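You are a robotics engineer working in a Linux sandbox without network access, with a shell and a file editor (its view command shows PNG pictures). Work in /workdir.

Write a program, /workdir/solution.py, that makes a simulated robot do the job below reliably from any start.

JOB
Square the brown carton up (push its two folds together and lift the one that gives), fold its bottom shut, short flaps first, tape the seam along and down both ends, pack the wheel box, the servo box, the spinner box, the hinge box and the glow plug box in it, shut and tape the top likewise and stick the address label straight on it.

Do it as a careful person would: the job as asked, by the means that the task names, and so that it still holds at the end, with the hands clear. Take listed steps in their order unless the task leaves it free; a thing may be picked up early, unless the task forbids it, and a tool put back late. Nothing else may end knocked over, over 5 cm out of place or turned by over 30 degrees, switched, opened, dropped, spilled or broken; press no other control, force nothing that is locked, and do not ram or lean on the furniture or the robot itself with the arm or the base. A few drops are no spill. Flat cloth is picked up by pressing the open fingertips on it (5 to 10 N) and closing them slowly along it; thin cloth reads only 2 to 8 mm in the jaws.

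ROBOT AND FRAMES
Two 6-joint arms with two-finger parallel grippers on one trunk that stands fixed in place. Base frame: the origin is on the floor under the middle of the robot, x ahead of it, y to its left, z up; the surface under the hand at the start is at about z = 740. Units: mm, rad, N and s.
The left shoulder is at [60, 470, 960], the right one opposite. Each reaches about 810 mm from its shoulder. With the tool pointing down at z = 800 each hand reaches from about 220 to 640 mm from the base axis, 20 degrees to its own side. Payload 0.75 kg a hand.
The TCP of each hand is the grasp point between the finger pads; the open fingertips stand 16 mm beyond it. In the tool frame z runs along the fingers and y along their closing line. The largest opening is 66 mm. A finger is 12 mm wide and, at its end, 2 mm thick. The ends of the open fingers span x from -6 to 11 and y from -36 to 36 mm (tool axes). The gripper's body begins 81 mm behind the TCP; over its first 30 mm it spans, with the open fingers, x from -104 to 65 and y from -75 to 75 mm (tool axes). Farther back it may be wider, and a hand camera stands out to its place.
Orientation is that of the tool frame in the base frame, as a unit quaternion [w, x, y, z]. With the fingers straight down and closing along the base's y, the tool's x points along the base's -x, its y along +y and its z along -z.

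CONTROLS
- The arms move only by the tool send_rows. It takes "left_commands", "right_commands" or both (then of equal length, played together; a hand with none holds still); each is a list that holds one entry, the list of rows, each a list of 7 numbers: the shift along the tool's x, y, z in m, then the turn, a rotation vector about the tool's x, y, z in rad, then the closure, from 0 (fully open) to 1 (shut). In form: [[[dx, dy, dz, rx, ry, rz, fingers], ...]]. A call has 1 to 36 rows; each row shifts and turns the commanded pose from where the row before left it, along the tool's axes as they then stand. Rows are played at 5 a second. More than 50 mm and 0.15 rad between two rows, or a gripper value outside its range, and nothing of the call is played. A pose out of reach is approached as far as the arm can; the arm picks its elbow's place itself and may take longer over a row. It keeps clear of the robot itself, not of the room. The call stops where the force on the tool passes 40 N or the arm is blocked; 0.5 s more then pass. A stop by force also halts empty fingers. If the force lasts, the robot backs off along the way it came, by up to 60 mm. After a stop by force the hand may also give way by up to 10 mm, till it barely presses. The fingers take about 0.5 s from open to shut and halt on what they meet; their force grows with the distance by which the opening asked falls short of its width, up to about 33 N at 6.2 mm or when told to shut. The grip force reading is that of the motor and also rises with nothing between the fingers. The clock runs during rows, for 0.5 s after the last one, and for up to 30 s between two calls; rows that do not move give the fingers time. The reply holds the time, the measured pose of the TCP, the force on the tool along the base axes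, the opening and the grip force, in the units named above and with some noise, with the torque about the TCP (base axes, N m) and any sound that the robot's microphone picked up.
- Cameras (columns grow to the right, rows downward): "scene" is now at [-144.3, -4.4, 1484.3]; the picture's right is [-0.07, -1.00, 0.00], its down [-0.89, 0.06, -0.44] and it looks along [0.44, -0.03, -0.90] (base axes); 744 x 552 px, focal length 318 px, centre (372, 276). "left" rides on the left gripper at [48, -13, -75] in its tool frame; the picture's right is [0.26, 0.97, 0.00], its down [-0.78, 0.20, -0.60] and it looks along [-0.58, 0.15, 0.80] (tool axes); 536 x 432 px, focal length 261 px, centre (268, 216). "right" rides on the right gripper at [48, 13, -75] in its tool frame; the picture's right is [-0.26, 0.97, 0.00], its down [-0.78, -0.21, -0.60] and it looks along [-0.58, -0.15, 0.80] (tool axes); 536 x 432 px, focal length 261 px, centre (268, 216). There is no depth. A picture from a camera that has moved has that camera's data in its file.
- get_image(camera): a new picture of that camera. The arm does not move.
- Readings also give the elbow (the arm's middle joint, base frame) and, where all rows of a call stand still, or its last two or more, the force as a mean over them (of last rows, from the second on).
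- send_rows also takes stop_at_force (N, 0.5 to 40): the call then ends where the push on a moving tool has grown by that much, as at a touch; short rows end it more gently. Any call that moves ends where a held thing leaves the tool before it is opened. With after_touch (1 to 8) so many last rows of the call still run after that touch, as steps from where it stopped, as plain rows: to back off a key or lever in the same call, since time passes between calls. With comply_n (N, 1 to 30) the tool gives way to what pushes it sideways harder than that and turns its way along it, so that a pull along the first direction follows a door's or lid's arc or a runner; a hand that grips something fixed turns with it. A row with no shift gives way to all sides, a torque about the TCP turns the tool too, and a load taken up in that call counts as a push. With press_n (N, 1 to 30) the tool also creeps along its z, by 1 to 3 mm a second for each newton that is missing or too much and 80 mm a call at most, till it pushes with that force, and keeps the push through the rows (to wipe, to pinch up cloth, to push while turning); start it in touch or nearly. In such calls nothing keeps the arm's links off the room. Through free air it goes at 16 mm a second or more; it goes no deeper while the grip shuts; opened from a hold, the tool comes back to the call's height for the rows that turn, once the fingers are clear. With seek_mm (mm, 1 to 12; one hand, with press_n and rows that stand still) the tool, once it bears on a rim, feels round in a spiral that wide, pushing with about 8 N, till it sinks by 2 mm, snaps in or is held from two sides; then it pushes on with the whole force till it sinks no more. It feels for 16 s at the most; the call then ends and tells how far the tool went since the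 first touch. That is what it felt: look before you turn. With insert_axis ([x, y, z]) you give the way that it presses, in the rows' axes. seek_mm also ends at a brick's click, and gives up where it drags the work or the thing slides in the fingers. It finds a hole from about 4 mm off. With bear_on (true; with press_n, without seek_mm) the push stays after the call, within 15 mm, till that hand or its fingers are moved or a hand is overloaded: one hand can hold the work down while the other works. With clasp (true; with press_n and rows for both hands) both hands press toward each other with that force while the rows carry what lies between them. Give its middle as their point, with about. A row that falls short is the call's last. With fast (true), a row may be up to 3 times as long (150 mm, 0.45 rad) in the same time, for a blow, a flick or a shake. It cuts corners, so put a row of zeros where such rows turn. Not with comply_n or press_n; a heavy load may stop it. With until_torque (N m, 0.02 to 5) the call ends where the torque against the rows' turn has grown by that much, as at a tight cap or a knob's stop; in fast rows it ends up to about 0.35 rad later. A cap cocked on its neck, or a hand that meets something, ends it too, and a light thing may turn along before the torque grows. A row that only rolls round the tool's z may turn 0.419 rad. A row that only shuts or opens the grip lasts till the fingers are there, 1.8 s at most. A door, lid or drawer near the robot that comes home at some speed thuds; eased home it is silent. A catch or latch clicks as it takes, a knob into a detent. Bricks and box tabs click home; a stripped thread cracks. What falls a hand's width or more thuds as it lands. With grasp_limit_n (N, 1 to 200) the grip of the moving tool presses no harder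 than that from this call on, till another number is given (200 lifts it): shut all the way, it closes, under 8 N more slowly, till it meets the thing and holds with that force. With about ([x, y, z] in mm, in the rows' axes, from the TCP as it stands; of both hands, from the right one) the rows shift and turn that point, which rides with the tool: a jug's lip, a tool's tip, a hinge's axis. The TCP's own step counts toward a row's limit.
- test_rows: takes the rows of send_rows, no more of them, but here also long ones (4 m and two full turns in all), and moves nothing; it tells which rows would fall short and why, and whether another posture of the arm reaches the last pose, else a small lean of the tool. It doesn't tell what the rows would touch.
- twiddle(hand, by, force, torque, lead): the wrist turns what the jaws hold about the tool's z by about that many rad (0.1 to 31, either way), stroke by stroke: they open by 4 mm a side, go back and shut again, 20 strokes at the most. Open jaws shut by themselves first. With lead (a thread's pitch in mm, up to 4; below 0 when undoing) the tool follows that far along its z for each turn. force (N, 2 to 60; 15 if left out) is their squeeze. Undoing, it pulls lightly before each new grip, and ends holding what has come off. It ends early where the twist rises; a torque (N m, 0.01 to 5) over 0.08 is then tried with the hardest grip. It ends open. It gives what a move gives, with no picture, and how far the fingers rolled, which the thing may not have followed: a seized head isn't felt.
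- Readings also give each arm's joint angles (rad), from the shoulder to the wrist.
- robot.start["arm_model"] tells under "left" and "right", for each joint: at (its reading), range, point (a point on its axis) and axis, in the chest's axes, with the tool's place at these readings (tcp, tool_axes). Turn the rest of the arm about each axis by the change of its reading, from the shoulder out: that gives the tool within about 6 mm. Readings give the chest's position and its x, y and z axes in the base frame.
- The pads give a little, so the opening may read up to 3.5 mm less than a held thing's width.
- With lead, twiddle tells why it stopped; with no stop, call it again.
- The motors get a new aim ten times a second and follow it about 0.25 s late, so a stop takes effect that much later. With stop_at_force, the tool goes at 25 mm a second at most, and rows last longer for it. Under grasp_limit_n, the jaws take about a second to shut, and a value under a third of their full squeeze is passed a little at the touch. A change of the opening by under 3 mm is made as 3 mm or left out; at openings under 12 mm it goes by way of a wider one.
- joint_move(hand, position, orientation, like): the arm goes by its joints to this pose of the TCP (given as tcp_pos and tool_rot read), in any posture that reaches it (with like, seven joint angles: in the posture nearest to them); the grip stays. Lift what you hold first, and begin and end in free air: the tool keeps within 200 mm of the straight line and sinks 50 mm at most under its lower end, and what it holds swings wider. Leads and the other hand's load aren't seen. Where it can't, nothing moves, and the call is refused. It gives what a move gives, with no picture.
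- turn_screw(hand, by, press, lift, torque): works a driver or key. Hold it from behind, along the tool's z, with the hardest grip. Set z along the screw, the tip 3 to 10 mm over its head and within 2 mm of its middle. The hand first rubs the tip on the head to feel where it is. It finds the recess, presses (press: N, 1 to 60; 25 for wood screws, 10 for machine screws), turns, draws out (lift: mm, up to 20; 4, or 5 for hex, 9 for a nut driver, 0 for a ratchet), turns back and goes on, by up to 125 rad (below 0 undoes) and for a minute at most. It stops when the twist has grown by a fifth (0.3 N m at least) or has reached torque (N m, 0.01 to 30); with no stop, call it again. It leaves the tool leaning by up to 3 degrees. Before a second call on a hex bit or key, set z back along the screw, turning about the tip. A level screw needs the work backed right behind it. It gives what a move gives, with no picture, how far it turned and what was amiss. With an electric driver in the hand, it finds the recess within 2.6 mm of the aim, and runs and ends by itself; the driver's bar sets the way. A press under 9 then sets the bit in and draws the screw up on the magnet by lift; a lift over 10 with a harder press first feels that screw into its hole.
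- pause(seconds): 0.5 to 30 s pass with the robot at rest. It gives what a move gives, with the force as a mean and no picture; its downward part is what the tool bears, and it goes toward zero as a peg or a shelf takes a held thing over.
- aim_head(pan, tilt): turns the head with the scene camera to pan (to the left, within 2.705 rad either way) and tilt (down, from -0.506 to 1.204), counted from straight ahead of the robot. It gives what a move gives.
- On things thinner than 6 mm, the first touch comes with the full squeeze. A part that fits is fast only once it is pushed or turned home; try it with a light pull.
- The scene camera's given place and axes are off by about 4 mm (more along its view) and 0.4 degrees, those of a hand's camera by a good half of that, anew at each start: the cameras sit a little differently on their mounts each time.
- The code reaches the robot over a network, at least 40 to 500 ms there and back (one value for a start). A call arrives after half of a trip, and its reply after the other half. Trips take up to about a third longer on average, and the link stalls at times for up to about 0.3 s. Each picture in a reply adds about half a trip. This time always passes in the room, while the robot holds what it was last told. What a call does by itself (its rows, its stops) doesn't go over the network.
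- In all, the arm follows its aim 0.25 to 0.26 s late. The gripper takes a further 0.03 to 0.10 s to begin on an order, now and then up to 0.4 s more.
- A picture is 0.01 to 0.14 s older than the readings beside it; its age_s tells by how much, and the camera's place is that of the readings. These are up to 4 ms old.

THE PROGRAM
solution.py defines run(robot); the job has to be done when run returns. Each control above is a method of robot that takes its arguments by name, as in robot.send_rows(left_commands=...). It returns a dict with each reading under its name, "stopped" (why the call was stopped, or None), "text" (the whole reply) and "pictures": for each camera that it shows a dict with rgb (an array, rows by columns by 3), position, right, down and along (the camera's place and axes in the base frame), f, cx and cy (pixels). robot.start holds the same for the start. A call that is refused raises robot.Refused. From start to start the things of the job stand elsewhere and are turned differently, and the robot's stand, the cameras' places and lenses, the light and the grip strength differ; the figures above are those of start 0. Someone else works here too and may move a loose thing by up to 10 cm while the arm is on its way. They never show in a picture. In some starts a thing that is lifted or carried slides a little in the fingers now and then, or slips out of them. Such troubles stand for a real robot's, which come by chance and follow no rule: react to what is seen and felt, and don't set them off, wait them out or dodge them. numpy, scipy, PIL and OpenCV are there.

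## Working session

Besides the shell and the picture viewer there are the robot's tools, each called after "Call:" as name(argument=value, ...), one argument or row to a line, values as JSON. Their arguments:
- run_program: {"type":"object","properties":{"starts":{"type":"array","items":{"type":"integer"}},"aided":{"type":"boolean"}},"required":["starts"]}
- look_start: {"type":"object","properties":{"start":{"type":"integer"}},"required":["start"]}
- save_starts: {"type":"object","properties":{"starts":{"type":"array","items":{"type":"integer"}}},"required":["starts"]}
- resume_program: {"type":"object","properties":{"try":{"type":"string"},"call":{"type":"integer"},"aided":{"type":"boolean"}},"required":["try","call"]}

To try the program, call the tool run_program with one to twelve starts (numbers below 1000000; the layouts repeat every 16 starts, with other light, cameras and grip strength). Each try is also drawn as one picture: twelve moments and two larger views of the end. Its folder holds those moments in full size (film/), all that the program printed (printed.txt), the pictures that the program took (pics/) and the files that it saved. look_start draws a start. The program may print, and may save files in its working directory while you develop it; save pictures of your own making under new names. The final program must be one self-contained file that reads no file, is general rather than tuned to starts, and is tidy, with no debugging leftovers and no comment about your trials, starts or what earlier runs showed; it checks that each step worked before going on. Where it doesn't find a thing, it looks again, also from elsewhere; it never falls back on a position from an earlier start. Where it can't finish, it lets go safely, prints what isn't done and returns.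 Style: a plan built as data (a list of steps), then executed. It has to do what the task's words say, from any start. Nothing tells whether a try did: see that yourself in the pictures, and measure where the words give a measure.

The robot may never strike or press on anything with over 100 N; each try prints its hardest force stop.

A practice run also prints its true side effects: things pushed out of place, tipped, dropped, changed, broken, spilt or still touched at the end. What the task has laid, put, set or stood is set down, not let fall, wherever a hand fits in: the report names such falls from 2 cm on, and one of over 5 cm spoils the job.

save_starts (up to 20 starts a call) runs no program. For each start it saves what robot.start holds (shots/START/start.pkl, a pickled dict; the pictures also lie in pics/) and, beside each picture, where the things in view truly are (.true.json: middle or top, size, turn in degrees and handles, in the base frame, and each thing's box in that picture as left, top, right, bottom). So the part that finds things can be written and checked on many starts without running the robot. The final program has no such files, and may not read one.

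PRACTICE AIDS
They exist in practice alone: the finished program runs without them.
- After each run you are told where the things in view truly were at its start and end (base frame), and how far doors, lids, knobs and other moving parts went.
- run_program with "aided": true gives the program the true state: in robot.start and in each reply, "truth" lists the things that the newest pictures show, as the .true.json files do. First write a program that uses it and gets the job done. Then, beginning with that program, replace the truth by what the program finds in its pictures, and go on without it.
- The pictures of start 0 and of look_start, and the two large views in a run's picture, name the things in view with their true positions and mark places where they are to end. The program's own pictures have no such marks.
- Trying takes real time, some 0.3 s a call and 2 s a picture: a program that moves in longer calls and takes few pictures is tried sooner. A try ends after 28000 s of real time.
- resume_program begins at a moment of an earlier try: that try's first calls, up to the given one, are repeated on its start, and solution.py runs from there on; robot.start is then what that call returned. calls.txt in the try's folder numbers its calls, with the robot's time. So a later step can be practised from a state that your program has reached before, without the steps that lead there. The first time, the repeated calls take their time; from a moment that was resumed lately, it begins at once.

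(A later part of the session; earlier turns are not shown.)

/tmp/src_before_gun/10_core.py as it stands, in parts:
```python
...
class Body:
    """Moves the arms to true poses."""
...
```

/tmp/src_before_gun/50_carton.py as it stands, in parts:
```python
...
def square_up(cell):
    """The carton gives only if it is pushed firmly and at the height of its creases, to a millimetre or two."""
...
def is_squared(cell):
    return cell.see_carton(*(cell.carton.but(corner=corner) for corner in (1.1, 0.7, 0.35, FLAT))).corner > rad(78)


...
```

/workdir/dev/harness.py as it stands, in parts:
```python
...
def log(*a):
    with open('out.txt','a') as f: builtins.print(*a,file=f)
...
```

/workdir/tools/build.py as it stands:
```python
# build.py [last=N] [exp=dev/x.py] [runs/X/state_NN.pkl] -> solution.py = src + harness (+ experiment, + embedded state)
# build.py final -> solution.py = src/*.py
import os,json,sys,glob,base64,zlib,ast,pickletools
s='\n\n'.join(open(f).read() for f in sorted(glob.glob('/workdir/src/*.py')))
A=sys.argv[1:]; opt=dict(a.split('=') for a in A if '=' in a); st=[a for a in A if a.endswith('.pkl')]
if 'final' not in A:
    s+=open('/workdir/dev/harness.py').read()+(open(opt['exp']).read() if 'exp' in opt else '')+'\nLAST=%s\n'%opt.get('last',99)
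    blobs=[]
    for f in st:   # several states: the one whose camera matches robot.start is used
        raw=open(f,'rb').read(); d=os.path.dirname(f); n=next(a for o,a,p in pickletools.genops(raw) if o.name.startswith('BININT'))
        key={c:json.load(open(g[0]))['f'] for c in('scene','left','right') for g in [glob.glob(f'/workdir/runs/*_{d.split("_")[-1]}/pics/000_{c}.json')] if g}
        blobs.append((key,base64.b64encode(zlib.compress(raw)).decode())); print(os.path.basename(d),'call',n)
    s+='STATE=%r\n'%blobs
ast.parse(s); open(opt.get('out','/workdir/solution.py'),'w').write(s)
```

```bash
cd /workdir && M=1 L=1 W=170 tools/brief 104 110 11 14
```

```text
== 11 turn the carton over (call 138, 338s, cpu 19)
 way roll_over l {steeper: 0, direction: -1} cost 4.6 slack 0.27 q5 0.35 q3 1.95 {}
 way roll_over r {steeper: 6, direction: -1} cost 5.6 slack 0.40 q5 0.97 q3 1.17 {}
 m 139 343s r[721 -278 1005] e[0 0 -1.4] 0.5 F[0 0 2] w65.7 g0
 m 141 349s l[351 67 892] e[1 -0.5 -0.6] 0.1 F[-3 5 2] w66.0 g0 r[517 -237 894] e[3.5 -1.6 -1.2] 0.5 F[-12 -1 1] w65.7 g0
 look v042s 142 bbf=90 bw=92 lbf=93 ltf=0 lw=87 rbf=92 rtf=0 rw=87 ton[394.0, -148.0, 866.0] -31.0 90 ide[433.0, -82.0, 911.0] -31.0 None
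 m 144 362s l[401 269 862] e[1.4 0.4 -0.6] 0.1 F[4 -2 -4] w66.0 g0 r[456 -119 862] e[0.2 0.4 -5] 0.3 F[8 4 -4] w65.7 g0
 look v043s 145 btf=0 bw=92 ftf=0 ltf=0 lw=87 rbf=90 rtf=0 rw=87 ton[502.0, 47.0, 792.0] -115.0 90 ide[433.0, 80.0, 748.0] -115.0 None
 carton upright [431 76] az 64 corner 94 [-0 1 0 0] sup 0.90
== 12 spread its long flaps (call 145, 362s, cpu 20)
 way push_outward l {lean: 28} cost 2.8 slack 0.86 q5 0.77 q3 1.55 {}
 way push_outward r {lean: 40} cost 5.8 slack 0.26 q5 0.74 q3 0.71 {}
 m 146 370s l[385 109 972] e[0.8 0.3 -1.4] 0.2 F[-5 4 0] w0.0 g25 r[475 40 969] e[0.2 0.6 -4.4] 0.3 F[-7 -7 -1] w0.0 g25
 look v044s 147 btf=0 bw=92 fbf=90 ftf=0 ltf=0 lw=87 rtf=0 rw=87 ton[502.0, 47.0, 792.0] -115.0 90 ide[433.0, 80.0, 748.0] -115.0 None
 m 148 377s l[345 128 980] e[0.8 1 1] 0.4 F[0 0 -4] w0.0 g25 r[515 21 978] e[1.8 -0 -7.7] 0.7 F[0 -1 -4] w0.0 g25
 look v045s 149 btf=-44 bw=92 fbf=90 ftf=-43 ltf=0 lw=87 rtf=0 rw=87 ton[504.0, 47.0, 792.0] -114.0 90 ide[434.0, 79.0, 748.0] -114.0 None
 carton upright [434 74] az 65 corner 94 [-45 1 -49 -0] sup 0.91
== 13 pack the wheel box (call 149, 377s, cpu 21)
 m 150 382s r[330 -420 1080] e[0.3 0.8 1.3] 0.7 F[6 1 3] w0.0 g25
 way carrying_aside l {quarter: 2, pitch: 30, skew: 0, side: 0, spot: array([585., 490., 0]), name: wheel box} cost 5.0 slack 0.27 q5 0.32 q3 1.13 {}
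 m 151 386s l[616 259 836] e[-0.3 0.3 -2.6] 0.3 F[-7 4 2] w66.0 g0
 look v046l 152 
 m 153 388s l[639 257 797] e[-1 0.1 -2.3] 0.5 F[-8 2 2] w66.0 g0
 m 154 389s l[639 257 797] e[0.8 0.2 -1.9] 0.4 F[9 -4 -2] w66.0 g0
 m 155 390s l[639 257 797] e[-0.7 -0.8 -2.1] 0.4 F[6 -3 -4] w66.0 g0
 m 156 392s l[659 256 763] e[0.1 -1 0] 0.4 F[-10 4 2] w66.0 g0
 m 157 394s l[659 256 763] e[1.2 -1.5 0.4] 0.6 F[-9 3 2] w0.0 g25
 TROUBLE the fingers have missed the wheel box
 m 160 401s l[616 259 836] e[-0.4 -0.3 -3.5] 0.4 F[8 -4 -4] w66.0 g0 r[330 -420 1080] e[1.3 0.5 2.7] 0.4 F[-3 -1 -2] w0.0 g25
 m 161 408s l[428 98 962] e[1.2 -0.8 -1.4] 0.1 F[-8 9 -2] w66.0 g0
 look v047l 162 
 look v048s 163 bbf=90 btf=-44 bw=92 ftf=-43 ltf=0 lw=87 rtf=0 rw=87 ton[504.0, 47.0, 792.0] -114.0 90 ide[434.0, 79.0, 748.0] -114.0 None
 m 164 415s l[330 420 1080] e[1.5 0.6 2.4] 0.5 F[6 -1 2] w66.0 g0
 look v049s 165 btf=-44 bw=92 ltf=0 lw=87 rtf=0 ton[504.0, 47.0, 792.0] -114.0 90 ide[434.0, 79.0, 748.0] -114.0 None
 CHECK FAILED pack the wheel box
 way carrying_aside l {quarter: 2, pitch: 40, skew: -16, side: 1, spot: array([585., 490., 0]), name: wheel box} cost 27.6 slack 0.02 q5 0.24 q3 0.68 {leaflet: -7}
 m 166 419s l[688 263 833] e[-3.4 -2 -4.3] 0.6 F[-9 2 1] w66.0 g0
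 look v050l 167 
 look v051s 168 bbf=90 bw=92 fbf=90 ftf=-43 lbf=90 ltf=0 lw=87 ton[504.0, 47.0, 792.0] -114.0 90 ide[434.0, 79.0, 748.0] -114.0 None
 m 169 422s l[714 248 799] e[-2.3 0.2 -4.7] 0.4 F[-12 4 2] w66.0 g0
 m 170 423s l[714 248 799] e[0.9 -0.5 -1.7] 0.3 F[-2 0 -4] w66.0 g0
 m 171 425s l[714 248 799] e[1.3 -0.8 0.9] 0.3 F[13 -5 -3] w66.0 g0
 m 172 426s l[736 234 769] e[1.7 -0.5 1.7] 0.3 F[-14 4 3] w66.0 g0
 m 173 428s l[736 234 769] e[2.2 -1.4 2.5] 0.3 F[-13 3 4] w50.4 g30
 m 174 430s l[736 234 819] e[2.8 -1.7 4.8] 1.0 F[12 -3 -5] w50.4 g30
 m 175 434s l[586 490 765] e[6.4 -0.4 10.4] 1.2 F[-6 0 7] w50.1 g29
 TROUBLE something lies where the wheel box was to go
 m 179 446s l[688 263 833] e[0.6 -1.6 -4.7] 0.3 F[10 -4 -3] w65.7 g0 r[330 -420 1080] e[-0.3 -1.1 1.6] 0.3 F[4 0 2] w0.0 g25
 m 180 452s l[428 98 962] e[-0.7 0.3 -1.3] 0.5 F[-2 1 -3] w65.7 g0
 look v052l 181 
 look v053s 182 bbf=90 btf=-44 bw=92 ftf=-43 ltf=0 lw=87 rtf=0 rw=87 ton[504.0, 47.0, 792.0] -114.0 90 ide[434.0, 79.0, 748.0] -114.0 None
 m 183 460s l[330 420 1080] e[0.7 -0.6 1.7] 0.7 F[5 -2 3] w65.7 g0
 look v054s 184 btf=-44 bw=92 ltf=0 lw=87 rtf=0 ton[504.0, 47.0, 792.0] -114.0 90 ide[434.0, 79.0, 748.0] -114.0 None
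 CHECK FAILED pack the wheel box
 way carrying_aside l {quarter: 0, pitch: 48, skew: -16, side: 1, spot: array([585., 490., -3]), name: wheel box} cost 28.0 slack 0.08 q5 0.07 q3 0.86 {leaflet: -1}
 m 185 464s l[682 273 825] e[-0 -1.2 -2.2] 0.4 F[-6 2 3] w65.7 g0
 look v055l 186 
 m 187 466s l[704 254 795] e[-1.9 -0.9 -3.3] 0.6 F[-9 2 2] w65.7 g0
 m 188 467s l[704 254 795] e[-0 -2.4 -1] 0.2 F[-2 0 -4] w65.7 g0
 m 189 468s l[704 254 795] e[1 0.9 -0.7] 0.1 F[10 -2 -4] w65.7 g0
 m 190 470s l[727 235 769] e[0.9 2.5 -0.5] 0.4 F[-11 2 3] w65.7 g0
 m 191 472s l[727 235 769] e[1.3 1.2 0.2] 0.3 F[-5 0 2] w51.3 g32
 m 192 473s l[727 235 819] e[0.6 1.4 -3.7] 0.3 F[13 -2 -5] w51.3 g32
 TEXT 193 ["left hand out of reach, approached as far as the arm can: row 8 (row 8: the arm cant take that pose from this posture; short by 9.0 mm and 0.017 rad)"]
 TROUBLE a move was cut short: left hand out of reach, approached as far as the arm can
 m 193 476s l[584 490 764] e[62.7 -108.4 51.5] 17.9 F[7 0 -6] w51.3 g32
 m 196 485s l[682 273 825] e[-0.6 1.2 -4.4] 0.4 F[8 -2 -4] w66.0 g0 r[330 -420 1080] e[0.7 0.6 1.9] 0.5 F[-4 -1 -1] w0.0 g25
 m 197 491s l[428 98 962] e[1.8 -0.6 -1.4] 0.3 F[-8 8 -3] w66.0 g0
 look v056l 198 
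 look v057s 199 bbf=90 btf=-44 bw=92 ftf=-43 ltf=0 lw=87 rtf=0 rw=87 ton[504.0, 47.0, 792.0] -114.0 90 ide[434.0, 79.0, 748.0] -114.0 None
 m 200 498s l[330 420 1080] e[-0.7 1 2.3] 0.7 F[5 -2 3] w66.0 g0
 look v058s 201 btf=-44 bw=92 ltf=0 lw=87 rtf=0 ton[504.0, 47.0, 792.0] -114.0 90 ide[434.0, 79.0, 748.0] -114.0 None
 CHECK FAILED pack the wheel box
GAVE UP pack the wheel box a move was cut short: left hand out of reach, approached as far as the arm can
```

```bash
cd /workdir && for d in runs/104_start* runs/096_start* runs/093_start*; do s=${d##*start}; echo -n "$(basename $d) L$((s%16)) "; awk '/^== /{s=$2} s==3&&/look v.*s /{for(i=1;i<=NF;i++) if($i~/^lw=/) printf "%s ",$i} s==3&&/carton lying/{for(i=1;i<=NF;i++) if($i=="corner") printf "seen %s ",$(i+1)} s==5&&/look v.*s /{for(i=1;i<=NF;i++) if($i~/^lw=/) printf "| %s ",$i}' $d/out.txt; echo; done | sort -k2,2V
```

```text
096_start80 L0 lw=2 lw=92 seen 94 | lw=93 | lw=87 
104_start96 L0 lw=2 lw=111 seen 79 | lw=90 | lw=87 
093_start65 L1 lw=2 lw=85 seen 87 | lw=85 | lw=87 
104_start97 L1 lw=2 lw=83 seen 85 | lw=84 | lw=87 
093_start66 L2 lw=2 lw=86 seen 88 | lw=90 | lw=87 
104_start98 L2 lw=2 lw=80 seen 82 | lw=82 | lw=87 
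096_start83 L3 lw=2 lw=86 seen 87 | lw=85 | lw=87 
104_start99 L3 lw=2 lw=78 seen 80 | lw=78 | lw=87 
093_start68 L4 lw=2 lw=86 seen 88 | lw=86 | lw=87 
096_start84 L4 lw=2 lw=86 seen 88 | lw=86 | lw=87 
104_start100 L4 lw=2 lw=82 seen 84 | lw=83 | lw=87 
096_start85 L5 lw=2 lw=91 seen 89 lw=88 lw=72 seen 74 lw=72 lw=79 seen 81 | lw=82 | lw=87 
104_start101 L5 lw=2 lw=85 seen 87 | lw=84 | lw=87 
093_start70 L6 
096_start86 L6 lw=2 lw=92 seen 93 | lw=89 | lw=87 
104_start102 L6 lw=2 lw=92 seen 93 | lw=89 | lw=87 
093_start71 L7 lw=2 lw=78 seen 81 | lw=80 | lw=87 
096_start87 L7 lw=2 lw=85 seen 86 | lw=84 | lw=87 
104_start103 L7 lw=2 lw=74 seen 76 lw=74 lw=72 seen 74 lw=72 lw=73 seen 74 
093_start72 L8 lw=2 lw=87 seen 88 | lw=84 | lw=87 
096_start88 L8 lw=2 lw=2 seen 2 lw=2 lw=2 seen 2 lw=2 lw=86 seen 86 | lw=84 | lw=87 
104_start104 L8 lw=2 lw=81 seen 82 | lw=80 | lw=87 
093_start73 L9 lw=2 lw=87 seen 88 | lw=88 | lw=87 
096_start89 L9 lw=2 lw=86 seen 87 | lw=86 | lw=87 
093_start74 L10 lw=2 lw=86 seen 88 | lw=86 | lw=87 
096_start90 L10 lw=2 lw=2 seen 0 seen 0 lw=2 lw=85 seen 87 
104_start106 L10 lw=2 lw=82 seen 84 | lw=89 | lw=87 | lw=87 | lw=87 
093_start75 L11 lw=2 lw=83 seen 85 | lw=88 | lw=87 
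093_start76 L12 lw=2 lw=84 seen 86 | lw=85 | lw=87 
096_start92 L12 lw=2 lw=84 seen 85 | lw=84 | lw=87 
104_start108 L12 lw=2 lw=79 seen 81 | lw=82 | lw=87 
093_start77 L13 lw=2 lw=2 seen 2 lw=2 lw=91 seen 91 | lw=92 | lw=87 
093_start78 L14 lw=2 lw=2 seen 2 lw=2 lw=84 seen 86 | lw=86 | lw=87 
096_start94 L14 lw=2 lw=3 lw=2 seen 2 lw=2 lw=85 seen 86 
104_start110 L14 lw=2 lw=83 seen 85 | lw=85 | lw=87 
096_start95 L15 lw=2 lw=2 seen 2 lw=2 lw=85 seen 85 | lw=85 | lw=87 
```

```bash
cd /workdir && cat dev/x18.py && python3 tools/build.py exp=dev/x18.py runs/104_start103/state_03.pkl
```

```text
# split two-handed multi-key moves into single keys, with a look after each
_mv=Body.move
def _m(self,routes,speed=150,widths=None,dwell=0):
    n=max(len(r) if isinstance(r,list) else 1 for r in routes.values())
    if len(routes)<2 or n<2 or widths: return _mv(self,routes,speed,widths,dwell)
    for i,s in enumerate(np.broadcast_to(speed,n)):
        _mv(self,{a:r[i] for a,r in routes.items()},s); t=self.trail; self.look(); self.trail=t
Body.move=_m
TRIES=1
def experiment(cell,number): steps(cell,number,number+1)
104_start103 call 35
```

Call:
resume_program(
  try="104_start103",
  call=35,
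  aided=true,
)

```text
start 103: the program ran to its end; ended at 155 s after 77 calls; force stops 0; side effects: none; picture: runs/105_start103/film.png
truly, at the start (base frame, mm): brown carton middle [420.0, 40.0, 742.0], turned -90.0 degrees; wheel box middle [530.0, 240.0, 753.0], turned 9.0 degrees; brown carton inside top [375.0, 40.0, 818.0], turned -90.0 degrees; servo box middle [312.0, 287.0, 755.0], turned -175.0 degrees; spinner box middle [565.0, 348.0, 760.0], turned -172.0 degrees; hinge box middle [464.0, 398.0, 750.0], turned -10.0 degrees; glow plug box middle [349.0, 394.0, 751.0], turned -132.0 degrees; address label middle [555.0, -325.0, 815.0], turned -90.0 degrees; brown carton left bottom flap middle [335.0, 75.0, 748.0], turned to 0.0 degrees (shut 90.0, open 0.0); brown carton left wall middle [420.0, 75.0, 748.0], turned to 2.0 degrees (shut 90.0, open 0.0); brown carton back bottom flap middle [331.0, -110.0, 751.0], turned to 0.0 degrees (shut 90.0, open 0.0); brown carton front bottom flap middle [331.0, 40.0, 742.0], turned to 0.0 degrees (shut 90.0, open 0.0); brown carton back wall middle [420.0, -110.0, 751.0], turned to 178.0 degrees (shut 90.0, open 0.0); brown carton left top flap middle [505.0, 75.0, 748.0], turned to 0.0 degrees (shut 90.0, open 0.0); brown carton front top flap middle [509.0, 40.0, 742.0], turned to 0.0 degrees (shut 90.0, open 0.0); brown carton back top flap middle [509.0, -110.0, 751.0], turned to 0.0 degrees (shut 90.0, open 0.0)
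truly, at the end (base frame, mm): brown carton middle [417.0, -47.0, 742.0], turned -90.0 degrees; wheel box middle [530.0, 240.0, 753.0], turned 9.0 degrees; servo box middle [312.0, 287.0, 755.0], turned -175.0 degrees; spinner box middle [565.0, 348.0, 760.0], turned -172.0 degrees; hinge box middle [464.0, 398.0, 750.0], turned -10.0 degrees; glow plug box middle [349.0, 394.0, 751.0], turned -132.0 degrees; address label middle [555.0, -325.0, 815.0], turned -90.0 degrees; blue tape gun middle [454.0, -468.0, 769.0], turned 5.0 degrees; brown carton right bottom flap middle [331.0, -176.0, 816.0], turned to -0.0 degrees (shut 90.0, open 0.0); brown carton right wall middle [416.0, -176.0, 816.0], turned to 76.8 degrees (shut 90.0, open 0.0); brown carton back bottom flap middle [328.0, -81.0, 892.0], turned to 0.0 degrees (shut 90.0, open 0.0); brown carton back wall middle [417.0, -81.0, 892.0], turned to 103.2 degrees (shut 90.0, open 0.0); brown carton right top flap middle [501.0, -177.0, 816.0], turned to -0.0 degrees (shut 90.0, open 0.0); label feeder middle [581.0, -325.0, 777.0], turned -90.0 degrees; brown carton back top flap middle [506.0, -82.0, 892.0], turned to 0.0 degrees (shut 90.0, open 0.0)
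truly, parts that move: brown carton left bottom flap turns from 90 (shut) to 0 (open) degrees: 0 at the start, 0 to 0 on the way, 0 at the end; brown carton left wall turns from 90 (shut) to 0 (open) degrees: 2 at the start, 2 to 131.8 on the way, 76.8 at the end; brown carton back bottom flap turns from 90 (shut) to 0 (open) degrees: 0 at the start, 0 to 0 on the way, 0 at the end; brown carton front bottom flap turns from 90 (shut) to 0 (open) degrees: 0 at the start, 0 to 0.3 on the way, 0.3 at the end; brown carton back wall turns from 90 (shut) to 0 (open) degrees: 178 at the start, 48.2 to 178 on the way, 103.2 at the end; brown carton left top flap turns from 90 (shut) to 0 (open) degrees: 0 at the start, 0 to 0 on the way, 0 at the end; brown carton front top flap turns from 90 (shut) to 0 (open) degrees: 0 at the start, 0 to 0 on the way, 0 at the end; brown carton back top flap turns from 90 (shut) to 0 (open) degrees: 0 at the start, 0 to 0 on the way, 0 at the end
```

```bash
cd /workdir && M=1 L=1 W=400 tools/brief 105 103 3 4 | sed 's/ [a-z]*f=-\?0//g; s/ w0.0 g2[23]//g; s/ide\[.*//; s/bw=[0-9]* //; s/rw=[0-9]* //' | tail -n 42 | paste - - | cut -c1-220
```

```text
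 look v037s 72 lw=46 ton[421.0, 40.0, 744.0] -90.0 1 	 excess 11.645916774666091
 m 73 96s l[399 108 762] e[1.8 4.5 -3.7] 0.8 F[-6 9 2] r[397 -201 884] e[2.5 -1.4 2.3] 0.7 F[6 0 0]	 look v038s 74 lw=63 ton[420.0, -6.0, 745.0] -91.0 2 
 m 75 98s l[398 54 761] e[1.2 3.5 -5.1] 0.7 F[-7 9 2] r[397 -221 898] e[2.6 -0.9 1.8] 0.6 F[7 0 0]	 look v039s 76 lw=78 ton[420.0, -61.0, 744.0] -90.0 1 
 m 77 99s l[398 45 760] e[2.1 2.6 -2.7] 0.6 F[2 2 0] r[397 -194 902] e[3.4 -2.2 1] 0.7 F[-6 -6 3]	 look v040s 78 lw=93 ton[420.0, -72.0, 746.0] -90.0 2 
 m 79 101s l[398 49 766] e[0.6 1.4 -6.3] 0.7 F[6 -5 -7] r[397 -199 903] e[1.9 -0.8 0.4] 0.5 F[2 0 3]	 look v041s 80 lw=92 ton[418.0, -70.0, 748.0] -91.0 3 
 m 81 103s l[398 47 803] e[0.3 2.3 -5.8] 0.8 F[6 -3 -6] r[397 -199 903] e[1.8 -1.3 0.1] 0.3 F[1 -1 3]	 look v042s 82 lw=101 ton[417.0, -68.0, 767.0] -91.0 13 
 m 83 105s l[398 39 839] e[0.7 0.7 -6.2] 0.7 F[7 -5 -6] r[397 -199 903] e[1.6 -1.6 -0.3] 0.2 F[0 -1 2]	 look v043s 84 lw=110 ton[418.0, -72.0, 786.0] -91.0 23 
 m 85 107s l[398 22 873] e[-0.4 0.2 -6.8] 0.7 F[-1 3 -4] r[397 -199 903] e[1.3 -1.6 -0.6] 0.1 F[0 -1 2]	 look v044s 86 lw=120 ton[417.0, -80.0, 803.0] -91.0 33 
 m 87 108s l[398 0 905] e[1.5 1.1 -5.7] 0.6 F[0 4 -5] r[397 -199 903] e[1 -1.8 -1.1] 0.2 F[-1 0 2]	 look v045s 88 lw=129 ton[419.0, -86.0, 821.0] -91.0 45 
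 m 89 110s l[398 -15 922] e[-0.2 2.1 -5.3] 0.4 F[-1 2 -4] r[397 -199 903] e[0.9 -1.9 -1.3] 0.2 F[-1 -1 1]	 look v046s 90 lw=131 ton[417.0, -81.0, 835.0] -91.0 54 
 m 92 128s l[398 0 905] e[0.5 1 -0.3] 0.2 F[1 -1 2] r[397 -199 903] e[0.3 -2.3 -3.4] 0.6 F[-1 -1 1]	 look v047s 93 lw=126 ton[416.0, -72.0, 828.0] -93.0 50 
 m 94 130s l[398 22 873] e[0.1 0.8 -1] 0.3 F[1 0 2] r[397 -199 903] e[0.3 -2.3 -3.5] 0.6 F[-1 -1 1]	 look v048s 95 lw=117 ton[417.0, -65.0, 811.0] -92.0 39 
 m 96 132s l[398 43 839] e[-0.4 1.4 -0.4] 0.5 F[1 -1 1] r[397 -203 903] e[-0.5 -0.6 -4] 0.5 F[5 3 0]	 look v049s 97 lw=106 ton[417.0, -55.0, 794.0] -91.0 28 
 m 98 134s l[398 56 803] e[-1.3 0.4 -0.6] 0.3 F[-6 6 3] r[397 -208 903] e[0.4 -0.6 -0.7] 0.5 F[6 3 -3]	 look v050s 99 lw=93 ton[417.0, -50.0, 776.0] -91.0 18 
 m 100 135s l[398 64 774] e[-0.8 0.3 1.1] 0.5 F[-7 6 3] r[397 -214 900] e[0.6 0.5 1.5] 0.4 F[1 1 2]	 look v051s 101 lw=78 ton[418.0, -47.0, 761.0] -91.0 10 
 m 102 137s l[399 75 772] e[-0.6 0.6 -2.7] 0.4 F[5 -4 -6] r[397 -225 906] e[0.6 -0.8 -1.6] 0.5 F[6 2 -4]	 look v052s 103 lw=76 ton[417.0, -47.0, 742.0] -90.0 0 
 m 104 138s l[399 99 812] e[-0.4 -0.7 -1.2] 0.4 F[6 -5 -4] r[397 -249 930] e[-0.7 0.9 -0.7] 0.5 F[4 1 -4]	 look v053s 105 lw=76 ton[417.0, -47.0, 742.0] -90.0 0 
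 look v054s 106 lw=76 ton[417.0, -47.0, 742.0] -90.0 0 	 carton lying [416 -68] az -1 corner 78 [0 1 0 0] sup 0.93
 CHECK FAILED square the carton up	GAVE UP square the carton up it has not worked
 m 107 142s l[518 147 896] e[-0.2 -0.5 -2.7] 0.6 F[0 0 -3]	 m 109 147s l[330 420 1080] e[2 -0.2 -1.4] 0.8 F[1 0 -5]
 m 110 150s r[566 -353 1032] e[1.8 1.7 -1.7] 0.8 F[2 -1 -4]	 m 112 154s r[330 -420 1080] e[1.5 -1.1 -0.2] 0.8 F[1 0 -4]
```

```bash
cd /workdir && cat > dev/x22.py <<'E'
_w=Body.wait
HOLD=[16]
def _ww(self,s):
    left=HOLD[0]
    while left>0: _w(self,min(30,left)); left-=30
Body.wait=_ww
def experiment(cell,number):
    for h in (45,16,90):
        HOLD[0]=h; square_up(cell); cell.wait=None; del cell.wait; log('HOLD',h); is_squared(cell); _w(cell,10); is_squared(cell)
E
python3 tools/build.py exp=dev/x22.py runs/104_start103/state_03.pkl; M=1 L=1 W=200 tools/brief 104 96 3 4 | tail -n 14
```

```text
104_start103 call 35
 m 80 195s l[298 73 813] e[2.9 -3.4 4.7] 1.2 F[4 -6 -2] w0.0 g17 r[302 -274 928] e[0.9 0.3 -2] 0.6 F[-1 2 -6] w0.0 g16
 look v029s 81 bbf=0 btf=0 bw=68 lbf=1 ltf=0 lw=111 rbf=0 rtf=0 rw=111 ton[299.0, -78.0, 742.0] -89.0 0
 carton lying [295 -23] az 4 corner 79 [0 1 0 0] sup 0.61
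== 4 stand it bottom up (call 81, 195s, cpu 27)
 way lift_by_the_flap r {tilt: 25, lag: 10, swerve: 20, facing: -1} cost 7.0 slack 0.69 q5 0.43 q3 1.01 {}
 m 83 208s r[144 -56 912] e[-0.7 0.2 0.7] 1.0 F[-1 2 3] w44.0 g0
 look v030s 84 bbf=0 btf=0 bw=69 fbf=1 ftf=1 lbf=1 ltf=0 lw=110 rbf=0 ton[301.0, -75.0, 742.0] -88.0 0
 m 85 210s r[185 -36 892] e[0.2 0.4 0.2] 0.4 F[0 -7 2] w44.0 g0
 m 86 212s r[185 -36 892] e[-0.1 3.3 2.5] 0.8 F[-2 -8 7] w9.2 g23
 m 87 218s r[375 -51 976] e[0.3 2.8 5.1] 1.0 F[4 2 12] w2.8 g22
 m 88 220s r[375 -51 976] e[-0.7 1.6 -2.5] 0.3 F[1 1 3] w44.0 g0
 m 89 222s r[381 -63 1038] e[0.8 0.1 -3.6] 0.3 F[0 0 -4] w44.0 g0
 look v031s 90 bbf=0 btf=0 bw=89 fbf=1 lbf=1 ltf=1 lw=90 rbf=0 ton[280.0, -154.0, 866.0] -40.0 90 ide[330.0, -95.0, 911.0] -40.0 None
 carton bottom up [334 -96] az 140 corner 90 [-2 1 4 -0] sup 0.88
```

Call:
resume_program(
  try="104_start103",
  call=35,
  aided=true,
)

```text
start 103: the program ran to its end; ended at 318 s after 40 calls; force stops 0; side effects: none; picture: runs/106_start103/film.png
truly, at the start (base frame, mm): brown carton middle [420.0, 40.0, 742.0], turned -90.0 degrees; wheel box middle [530.0, 240.0, 753.0], turned 9.0 degrees; brown carton inside top [375.0, 40.0, 818.0], turned -90.0 degrees; servo box middle [312.0, 287.0, 755.0], turned -175.0 degrees; spinner box middle [565.0, 348.0, 760.0], turned -172.0 degrees; hinge box middle [464.0, 398.0, 750.0], turned -10.0 degrees; glow plug box middle [349.0, 394.0, 751.0], turned -132.0 degrees; address label middle [555.0, -325.0, 815.0], turned -90.0 degrees; brown carton left bottom flap middle [335.0, 75.0, 748.0], turned to 0.0 degrees (shut 90.0, open 0.0); brown carton left wall middle [420.0, 75.0, 748.0], turned to 2.0 degrees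 (shut 90.0, open 0.0); brown carton back bottom flap middle [331.0, -110.0, 751.0], turned to 0.0 degrees (shut 90.0, open 0.0); brown carton front bottom flap middle [331.0, 40.0, 742.0], turned to 0.0 degrees (shut 90.0, open 0.0); brown carton back wall middle [420.0, -110.0, 751.0], turned to 178.0 degrees (shut 90.0, open 0.0); brown carton left top flap middle [505.0, 75.0, 748.0], turned to 0.0 degrees (shut 90.0, open 0.0); brown carton front top flap middle [509.0, 40.0, 742.0], turned to 0.0 degrees (shut 90.0, open 0.0); brown carton back top flap middle [509.0, -110.0, 751.0], turned to 0.0 degrees (shut 90.0, open 0.0)
truly, at the end (base frame, mm): brown carton middle [417.0, -95.0, 742.0], turned -91.0 degrees; wheel box middle [530.0, 240.0, 753.0], turned 9.0 degrees; servo box middle [312.0, 287.0, 755.0], turned -175.0 degrees; spinner box middle [565.0, 348.0, 760.0], turned -172.0 degrees; hinge box middle [464.0, 398.0, 750.0], turned -10.0 degrees; glow plug box middle [349.0, 394.0, 751.0], turned -132.0 degrees; address label middle [555.0, -325.0, 815.0], turned -90.0 degrees; brown carton left wall middle [418.0, -5.0, 816.0], turned to 72.7 degrees (shut 90.0, open 0.0); brown carton right wall middle [415.0, -229.0, 815.0], turned to 72.7 degrees (shut 90.0, open 0.0); brown carton left bottom flap middle [333.0, -4.0, 816.0], turned to 0.0 degrees (shut 90.0, open 0.0); brown carton back wall middle [416.0, -139.0, 889.0], turned to 107.3 degrees (shut 90.0, open 0.0); brown carton left top flap middle [503.0, -6.0, 816.0], turned to 0.0 degrees (shut 90.0, open 0.0); brown carton right bottom flap middle [330.0, -227.0, 815.0], turned to -0.0 degrees (shut 90.0, open 0.0); brown carton back top flap middle [505.0, -140.0, 889.0], turned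 to 0.0 degrees (shut 90.0, open 0.0); brown carton back bottom flap middle [327.0, -138.0, 889.0], turned to 0.0 degrees (shut 90.0, open 0.0); brown carton front bottom flap middle [328.0, -93.0, 742.0], turned to 0.0 degrees (shut 90.0, open 0.0)
truly, parts that move: brown carton left bottom flap turns from 90 (shut) to 0 (open) degrees: 0 at the start, 0 to 0 on the way, 0 at the end; brown carton left wall turns from 90 (shut) to 0 (open) degrees: 2 at the start, 2 to 132.6 on the way, 72.7 at the end; brown carton back bottom flap turns from 90 (shut) to 0 (open) degrees: 0 at the start, 0 to 0 on the way, 0 at the end; brown carton front bottom flap turns from 90 (shut) to 0 (open) degrees: 0 at the start, 0 to 0.1 on the way, 0 at the end; brown carton back wall turns from 90 (shut) to 0 (open) degrees: 178 at the start, 47.4 to 178 on the way, 107.3 at the end; brown carton left top flap turns from 90 (shut) to 0 (open) degrees: 0 at the start, 0 to 0 on the way, 0 at the end; brown carton front top flap turns from 90 (shut) to 0 (open) degrees: 0 at the start, 0 to 0.1 on the way, 0.1 at the end; brown carton back top flap turns from 90 (shut) to 0 (open) degrees: 0 at the start, 0 to 0 on the way, 0 at the end
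```

```bash
cd /workdir && M=1 L=1 W=400 tools/brief 106 103 | grep -v '^ way' | sed 's/ [a-z]*f=-\?0//g; s/ w0.0 g2[23]//g; s/ide\[.*//; s/bw=[0-9]* //; s/rw=[0-9]* //' | tail -n 30 | cut -c1-150
```

```text
 m 47 77s l[399 142 754] e[5.5 13.2 -0.8] 0.9 F[-13 23 13] r[397 -221 765] e[7.2 -13.2 -6.6] 1.7 F[1 -15 -6]
 m 48 81s l[399 151 762] e[1.9 5.6 -6.1] 0.6 F[6 -1 -8] r[397 -186 865] e[2.4 -3.4 -1.4] 0.5 F[0 -4 -5]
 excess 10.016967700176338
 m 49 87s l[398 -15 921] e[-0.7 1.7 -4.4] 0.4 F[0 2 -6] r[397 -199 907] e[1.2 -1.1 -0.6] 0.2 F[-1 -1 2]
 m 52 138s l[399 99 812] e[-0.7 1.2 -0.5] 0.4 F[6 -5 -4] r[397 -249 934] e[-1.1 -0.9 -3.3] 0.6 F[0 1 -5]
HOLD 45
 look v024s 53 lw=75 ton[417.0, -46.0, 742.0] -91.0 0
 carton lying [415 -69] az -1 corner 77 [0 1 0 0] sup 0.91
 look v025s 55 lw=75 ton[417.0, -46.0, 742.0] -91.0 0
 carton lying [415 -69] az -1 corner 77 [0 1 0 0] sup 0.91
 m 56 152s l[415 77 816] e[-3 3.4 1.6] 0.5 F[-7 6 1] r[410 -217 960] e[1.8 -0.9 -0.7] 0.3 F[3 0 -4]
 look v026s 57 lw=75 ton[417.0, -46.0, 742.0] -91.0 0
 m 58 155s l[415 77 763] e[-1.6 -0.4 -1.2] 0.3 F[-5 4 4] r[410 -217 907] e[-0.8 -0.6 -0] 0.5 F[1 0 3]
 m 59 161s l[413 -27 926] e[-2.6 1.3 -7.1] 0.4 F[-2 2 -3] r[411 -210 905] e[0.5 -0.6 -1.1] 0.5 F[0 0 2]
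 m 61 182s l[415 87 817] e[-0.2 0.5 -2] 0.4 F[7 -5 -4] r[410 -260 932] e[0.5 0.7 -2] 0.2 F[2 1 -5]
HOLD 16
 look v027s 62 lw=73 ton[417.0, -85.0, 742.0] -91.0 0
 carton lying [415 -111] az -1 corner 74 [0 0 0 0] sup 0.89
 look v028s 64 lw=73 ton[417.0, -85.0, 742.0] -91.0 0
 carton lying [415 -111] az -1 corner 74 [0 1 0 0] sup 0.90
 m 65 196s l[415 39 816] e[-1 1.5 0.4] 0.3 F[-6 6 0] r[409 -263 958] e[0.5 -2.3 1.1] 0.3 F[1 -1 -4]
 look v029s 66 lw=73 ton[417.0, -85.0, 742.0] -91.0 0
 m 67 199s l[415 39 763] e[-1.5 -0.9 -0.9] 0.2 F[-4 5 3] r[409 -263 905] e[1.2 -1 1.2] 0.4 F[1 1 4]
 m 68 205s l[414 -27 926] e[-1.6 0.1 -6.4] 0.6 F[-2 2 -5] r[410 -210 905] e[0.1 -0.8 -0.4] 0.2 F[0 1 2]
 m 72 302s l[416 87 817] e[0.6 0.3 -1.7] 0.2 F[5 -5 -5] r[409 -260 932] e[1.8 -1.9 0.3] 0.5 F[2 1 -4]
HOLD 90
 look v030s 73 lw=72 ton[417.0, -95.0, 742.0] -91.0 0
 carton lying [415 -121] az -1 corner 73 [0 0 0 0] sup 0.89
 look v031s 75 lw=72 ton[417.0, -95.0, 742.0] -91.0 0
 carton lying [415 -121] az -1 corner 73 [1 1 -0 0] sup 0.88
```

```bash
cd /workdir && cat > dev/x22.py <<'E'
_w=Body.wait
HOLD=[2]
def _ww(self,s): _w(self,HOLD[0])
Body.wait=_ww
_mv=Body.move
FAST=[85]
def _m(self,routes,speed=150,widths=None,dwell=0):
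    return _mv(self,routes,FAST[0] if np.ndim(speed)==0 and speed==85 else speed,widths,dwell)
Body.move=_m
def experiment(cell,number):
    global RELEASING
    new=RELEASING
    old=[(40,0,0),(30,0,0),(20,0,0),(10,0,0),(0,0,-4),(0,16,0),(0,50,46)]
    tight=[(40,-12,0),(30,-12,0),(20,-12,0),(10,-12,0),(0,-10,-6),(0,16,0),(0,50,46)]
    for name,path,hold,speed in (('old 2s',old,2,85),('old 16s',old,16,85),('tight',tight,2,85),('new fast',new,16,240),('new slow',new,16,30)):
        RELEASING=path; HOLD[0]=hold; FAST[0]=speed; square_up(cell); log('HOLD',name); is_squared(cell)
E
python3 tools/build.py exp=dev/x22.py runs/104_start103/state_03.pkl
```

```text
104_start103 call 35
```

Call:
resume_program(
  try="104_start103",
  call=35,
  aided=true,
)

```text
start 103: the program ran to its end; ended at 89 s after 15 calls; force stops 0; side effects: sc carton is still touched; picture: runs/107_start103/film.png
truly, at the start (base frame, mm): brown carton middle [420.0, 40.0, 742.0], turned -90.0 degrees; wheel box middle [530.0, 240.0, 753.0], turned 9.0 degrees; brown carton inside top [375.0, 40.0, 818.0], turned -90.0 degrees; servo box middle [312.0, 287.0, 755.0], turned -175.0 degrees; spinner box middle [565.0, 348.0, 760.0], turned -172.0 degrees; hinge box middle [464.0, 398.0, 750.0], turned -10.0 degrees; glow plug box middle [349.0, 394.0, 751.0], turned -132.0 degrees; address label middle [555.0, -325.0, 815.0], turned -90.0 degrees; brown carton left bottom flap middle [335.0, 75.0, 748.0], turned to 0.0 degrees (shut 90.0, open 0.0); brown carton left wall middle [420.0, 75.0, 748.0], turned to 2.0 degrees (shut 90.0, open 0.0); brown carton back bottom flap middle [331.0, -110.0, 751.0], turned to 0.0 degrees (shut 90.0, open 0.0); brown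 carton front bottom flap middle [331.0, 40.0, 742.0], turned to 0.0 degrees (shut 90.0, open 0.0); brown carton back wall middle [420.0, -110.0, 751.0], turned to 178.0 degrees (shut 90.0, open 0.0); brown carton left top flap middle [505.0, 75.0, 748.0], turned to 0.0 degrees (shut 90.0, open 0.0); brown carton front top flap middle [509.0, 40.0, 742.0], turned to 0.0 degrees (shut 90.0, open 0.0); brown carton back top flap middle [509.0, -110.0, 751.0], turned to 0.0 degrees (shut 90.0, open 0.0)
truly, at the end (base frame, mm): brown carton middle [417.0, 52.0, 779.0], turned -90.0 degrees; wheel box middle [530.0, 240.0, 753.0], turned 9.0 degrees; brown carton inside top [372.0, 40.0, 855.0], turned -90.0 degrees; servo box middle [312.0, 287.0, 755.0], turned -175.0 degrees; spinner box middle [565.0, 348.0, 760.0], turned -172.0 degrees; hinge box middle [464.0, 398.0, 750.0], turned -10.0 degrees; glow plug box middle [349.0, 394.0, 751.0], turned -132.0 degrees; address label middle [555.0, -325.0, 815.0], turned -90.0 degrees; brown carton left wall middle [417.0, 86.0, 791.0], turned to 2.0 degrees (shut 90.0, open 0.0); brown carton left bottom flap middle [332.0, 86.0, 791.0], turned to -0.0 degrees (shut 90.0, open 0.0); brown carton left top flap middle [502.0, 85.0, 791.0], turned to -0.1 degrees (shut 90.0, open 0.0); brown carton front bottom flap middle [328.0, 53.0, 780.0], turned to 0.4 degrees (shut 90.0, open 0.0); brown carton right wall middle [415.0, -131.0, 751.0], turned to 2.0 degrees (shut 90.0, open 0.0); brown carton front top flap middle [505.0, 52.0, 779.0], turned to 0.5 degrees (shut 90.0, open 0.0); brown carton back wall middle [415.0, -97.0, 764.0], turned to 178.0 degrees (shut 90.0, open 0.0); brown carton back bottom flap middle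 [327.0, -97.0, 764.0], turned to 0.0 degrees (shut 90.0, open 0.0)
truly, parts that move: brown carton left bottom flap turns from 90 (shut) to 0 (open) degrees: 0 at the start, 0 to 0 on the way, -0 at the end; brown carton left wall turns from 90 (shut) to 0 (open) degrees: 2 at the start, 2 to 2 on the way, 2 at the end; brown carton back bottom flap turns from 90 (shut) to 0 (open) degrees: 0 at the start, 0 to 0 on the way, 0 at the end; brown carton front bottom flap turns from 90 (shut) to 0 (open) degrees: 0 at the start, 0 to 0.4 on the way, 0.4 at the end; brown carton back wall turns from 90 (shut) to 0 (open) degrees: 178 at the start, 178 to 178 on the way, 178 at the end; brown carton left top flap turns from 90 (shut) to 0 (open) degrees: 0 at the start, -0.1 to 0 on the way, -0.1 at the end; brown carton front top flap turns from 90 (shut) to 0 (open) degrees: 0 at the start, 0 to 0.5 on the way, 0.5 at the end; brown carton back top flap turns from 90 (shut) to 0 (open) degrees: 0 at the start, 0 to 0 on the way, 0 at the end
```

```bash
cd /workdir && M=1 L=1 W=400 tools/brief 107 103 | grep -v '^ way' | sed 's/ [a-z]*f=-\?0//g; s/ w0.0 g2[23]//g; s/ide\[.*//; s/bw=[0-9]* //; s/rw=[0-9]* //' | grep -A1 'HOLD\|TROUBLE' | cut -c1-150
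```

```text
 TROUBLE the carton does not give
Traceback (most recent call last):
--
 RELEASING=path; HOLD[0]=hold; FAST[0]=speed; square_up(cell); log(HOLD,name); is_squared(cell)
 ~~~~~~~~~^^^^^^
```

```bash
cd /workdir && M=1 L=1 W=400 tools/brief 107 103 | grep -v '^ way' | sed 's/ [a-z]*f=-\?0//g; s/ w0.0 g2[23]//g; s/ide\[.*//; s/bw=[0-9]* //; s/rw=[0-9]* //' | head -16 | cut -c1-150; M=1 tools/brief 106 103 | grep '^ m 4[2-8]\|touch' | sed 's/ w0.0 g2[23]//g'; cat tools/sq2; ls runs/107_start103/film
```

```text
 m 36 57s l[581 292 1012] e[0.3 -0.4 -1] 0.2 F[1 0 1]
 m 38 63s r[561 -391 984] e[0.4 -2.7 -0.3] 0.4 F[-1 0 2]
 m 40 67s l[399 166 816] e[1.4 -0 -0.2] 0.3 F[0 0 2] r[397 -245 814] e[1.1 -0 -0.1] 0.2 F[-1 0 2]
 look v023s 41 lw=2 ton[420.0, 40.0, 742.0] -90.0 0 
 m 42 70s l[399 166 748] e[1.3 -1.6 5.4] 0.7 F[-10 9 14] r[397 -245 748] e[2.3 1.9 4.1] 0.7 F[-10 -7 15]
 touch -2.4938885923451153
 touch -1.8007088081479878
 m 43 72s l[399 166 760] e[-0.3 -1.7 -2.2] 0.3 F[0 0 2] r[397 -245 768] e[1.7 2.5 1.3] 0.4 F[-4 -1 4]
 m 44 74s l[399 150 754] e[2.9 6.3 -0.8] 0.5 F[-6 12 7] r[397 -229 759] e[4.7 -6.3 -2.2] 0.8 F[-6 -12 7]
 m 45 76s l[399 145 754] e[4.6 10.8 -0.7] 0.9 F[-7 17 10] r[397 -224 761] e[6.1 -11.2 -4.6] 1.4 F[-1 -13 -4]
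 m 46 77s l[399 142 754] e[7.1 13.1 -0.6] 1.1 F[-8 20 9] r[397 -221 763] e[7 -14.8 -6.6] 2.0 F[0 -16 -5]
 m 47 78s l[399 139 754] e[8.9 14.3 -0.4] 1.2 F[-9 22 12] w0.0 g24 r[397 -218 765] e[7.5 -17.4 -7.5] 2.3 F[0 -19 -6]
 m 48 79s l[399 138 754] e[9.1 15.3 -0.4] 1.2 F[-10 25 13] w0.0 g24 r[397 -217 767] e[8.3 -18.6 -8.4] 2.3 F[-1 -20 -6]
 m 49 83s l[399 151 762] e[6.3 15 -8.6] 1.6 F[7 11 -6] r[397 -186 867] e[14.3 -18.8 0.8] 2.5 F[0 -20 1]
 excess 35.08832019392287
 m 50 89s l[399 166 811] e[-0.7 0.5 -3.1] 0.3 F[5 -4 -5] w0.0 g24 r[397 -270 818] e[0.3 -0.1 -0.6] 0.3 F[4 2 -5]
 m 42 70s l[399 166 748] e[1.2 -1.1 5.5] 0.4 F[-10 9 14] r[397 -245 748] e[2.5 2.5 4.3] 0.8 F[-9 -5 12]
 touch -2.4634462712505183
 touch -1.6601866040167579
 m 43 72s l[399 166 760] e[-1.1 -1.6 -2.8] 0.7 F[-2 2 2] r[397 -245 768] e[0.9 2.6 0.6] 0.5 F[-4 -1 4]
 m 44 74s l[399 150 754] e[3 6.3 -0.8] 0.4 F[-7 12 8] r[397 -229 760] e[5.7 -6 -1.4] 0.6 F[-7 -11 8]
 m 45 75s l[399 145 754] e[4.8 10.3 -0.6] 0.7 F[-10 19 10] r[397 -224 761] e[7.1 -9.9 -3.3] 1.3 F[-2 -13 0]
 m 46 76s l[399 143 754] e[5 12.4 -0.6] 0.8 F[-11 21 12] r[397 -222 763] e[6.9 -11.9 -5.6] 1.8 F[0 -14 -5]
 m 47 77s l[399 142 754] e[5.5 13.2 -0.8] 0.9 F[-13 23 13] r[397 -221 765] e[7.2 -13.2 -6.6] 1.7 F[1 -15 -6]
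 m 48 81s l[399 151 762] e[1.9 5.6 -6.1] 0.6 F[6 -1 -8] r[397 -186 865] e[2.4 -3.4 -1.4] 0.5 F[0 -4 -5]
#!/usr/bin/env python3
# squaring: right tip height above its touch level at first contact / last push; left the same; outcome
import sys,glob,re
for run in sys.argv[1:]:
  for d in sorted(glob.glob(f'/workdir/runs/{int(run):03d}_start*')):
    try: t=open(d+'/out.txt').read()
    except Exception: continue
    if '== 3 ' not in t: continue
    t=t.split('== 3 ')[1].split('== 4 ')[0]
    for part in t.split('CHECK FAILED'):
        M=[[list(map(float,re.findall(r'-?\d+\.?\d*',h))) for h in re.split(r' r\[',l.split('l[')[1])] for l in part.split('\n') if l.startswith('    m') and ' l[' in l and ' r[' in l]
        k=[i for i,m in enumerate(M) if m[0][2]<761 and m[1][2]<775]
        if len(k)<2 or 'push_on' not in part: continue
        z=lambda m,j:m[j][2]+m[j][5]
        P=[i for i in k[1:] if M[i][0][2]<757]
        if not P: continue
        a,b,c=M[k[0]],M[P[0]],M[P[-1]]
        print(d[-11:],'R touch F%2d  first %.1f last %.1f'%(a[1][9],z(b,1)-z(a,1),z(c,1)-z(a,1)),'| L touch F%2d %.1f'%(a[0][9],z(c,0)-z(a,0)),'| push L%d R%d lag %d n%d'%(c[0][8],c[1][8],c[0][4]-c[1][4],len(P)),(re.findall(r'excess (\d+)',part) or [''])[-1],'TROUBLE' if 'TROUBLE' in part else '',(re.findall(r'corner (\d+)',part) or [''])[-1])
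00_47s.png
01_51s.png
02_51s.png
03_57s.png
04_63s.png
05_67s.png
06_67s.png
07_72s.png
08_78s.png
09_89s.png
10_89s.png
11_89s.png
```

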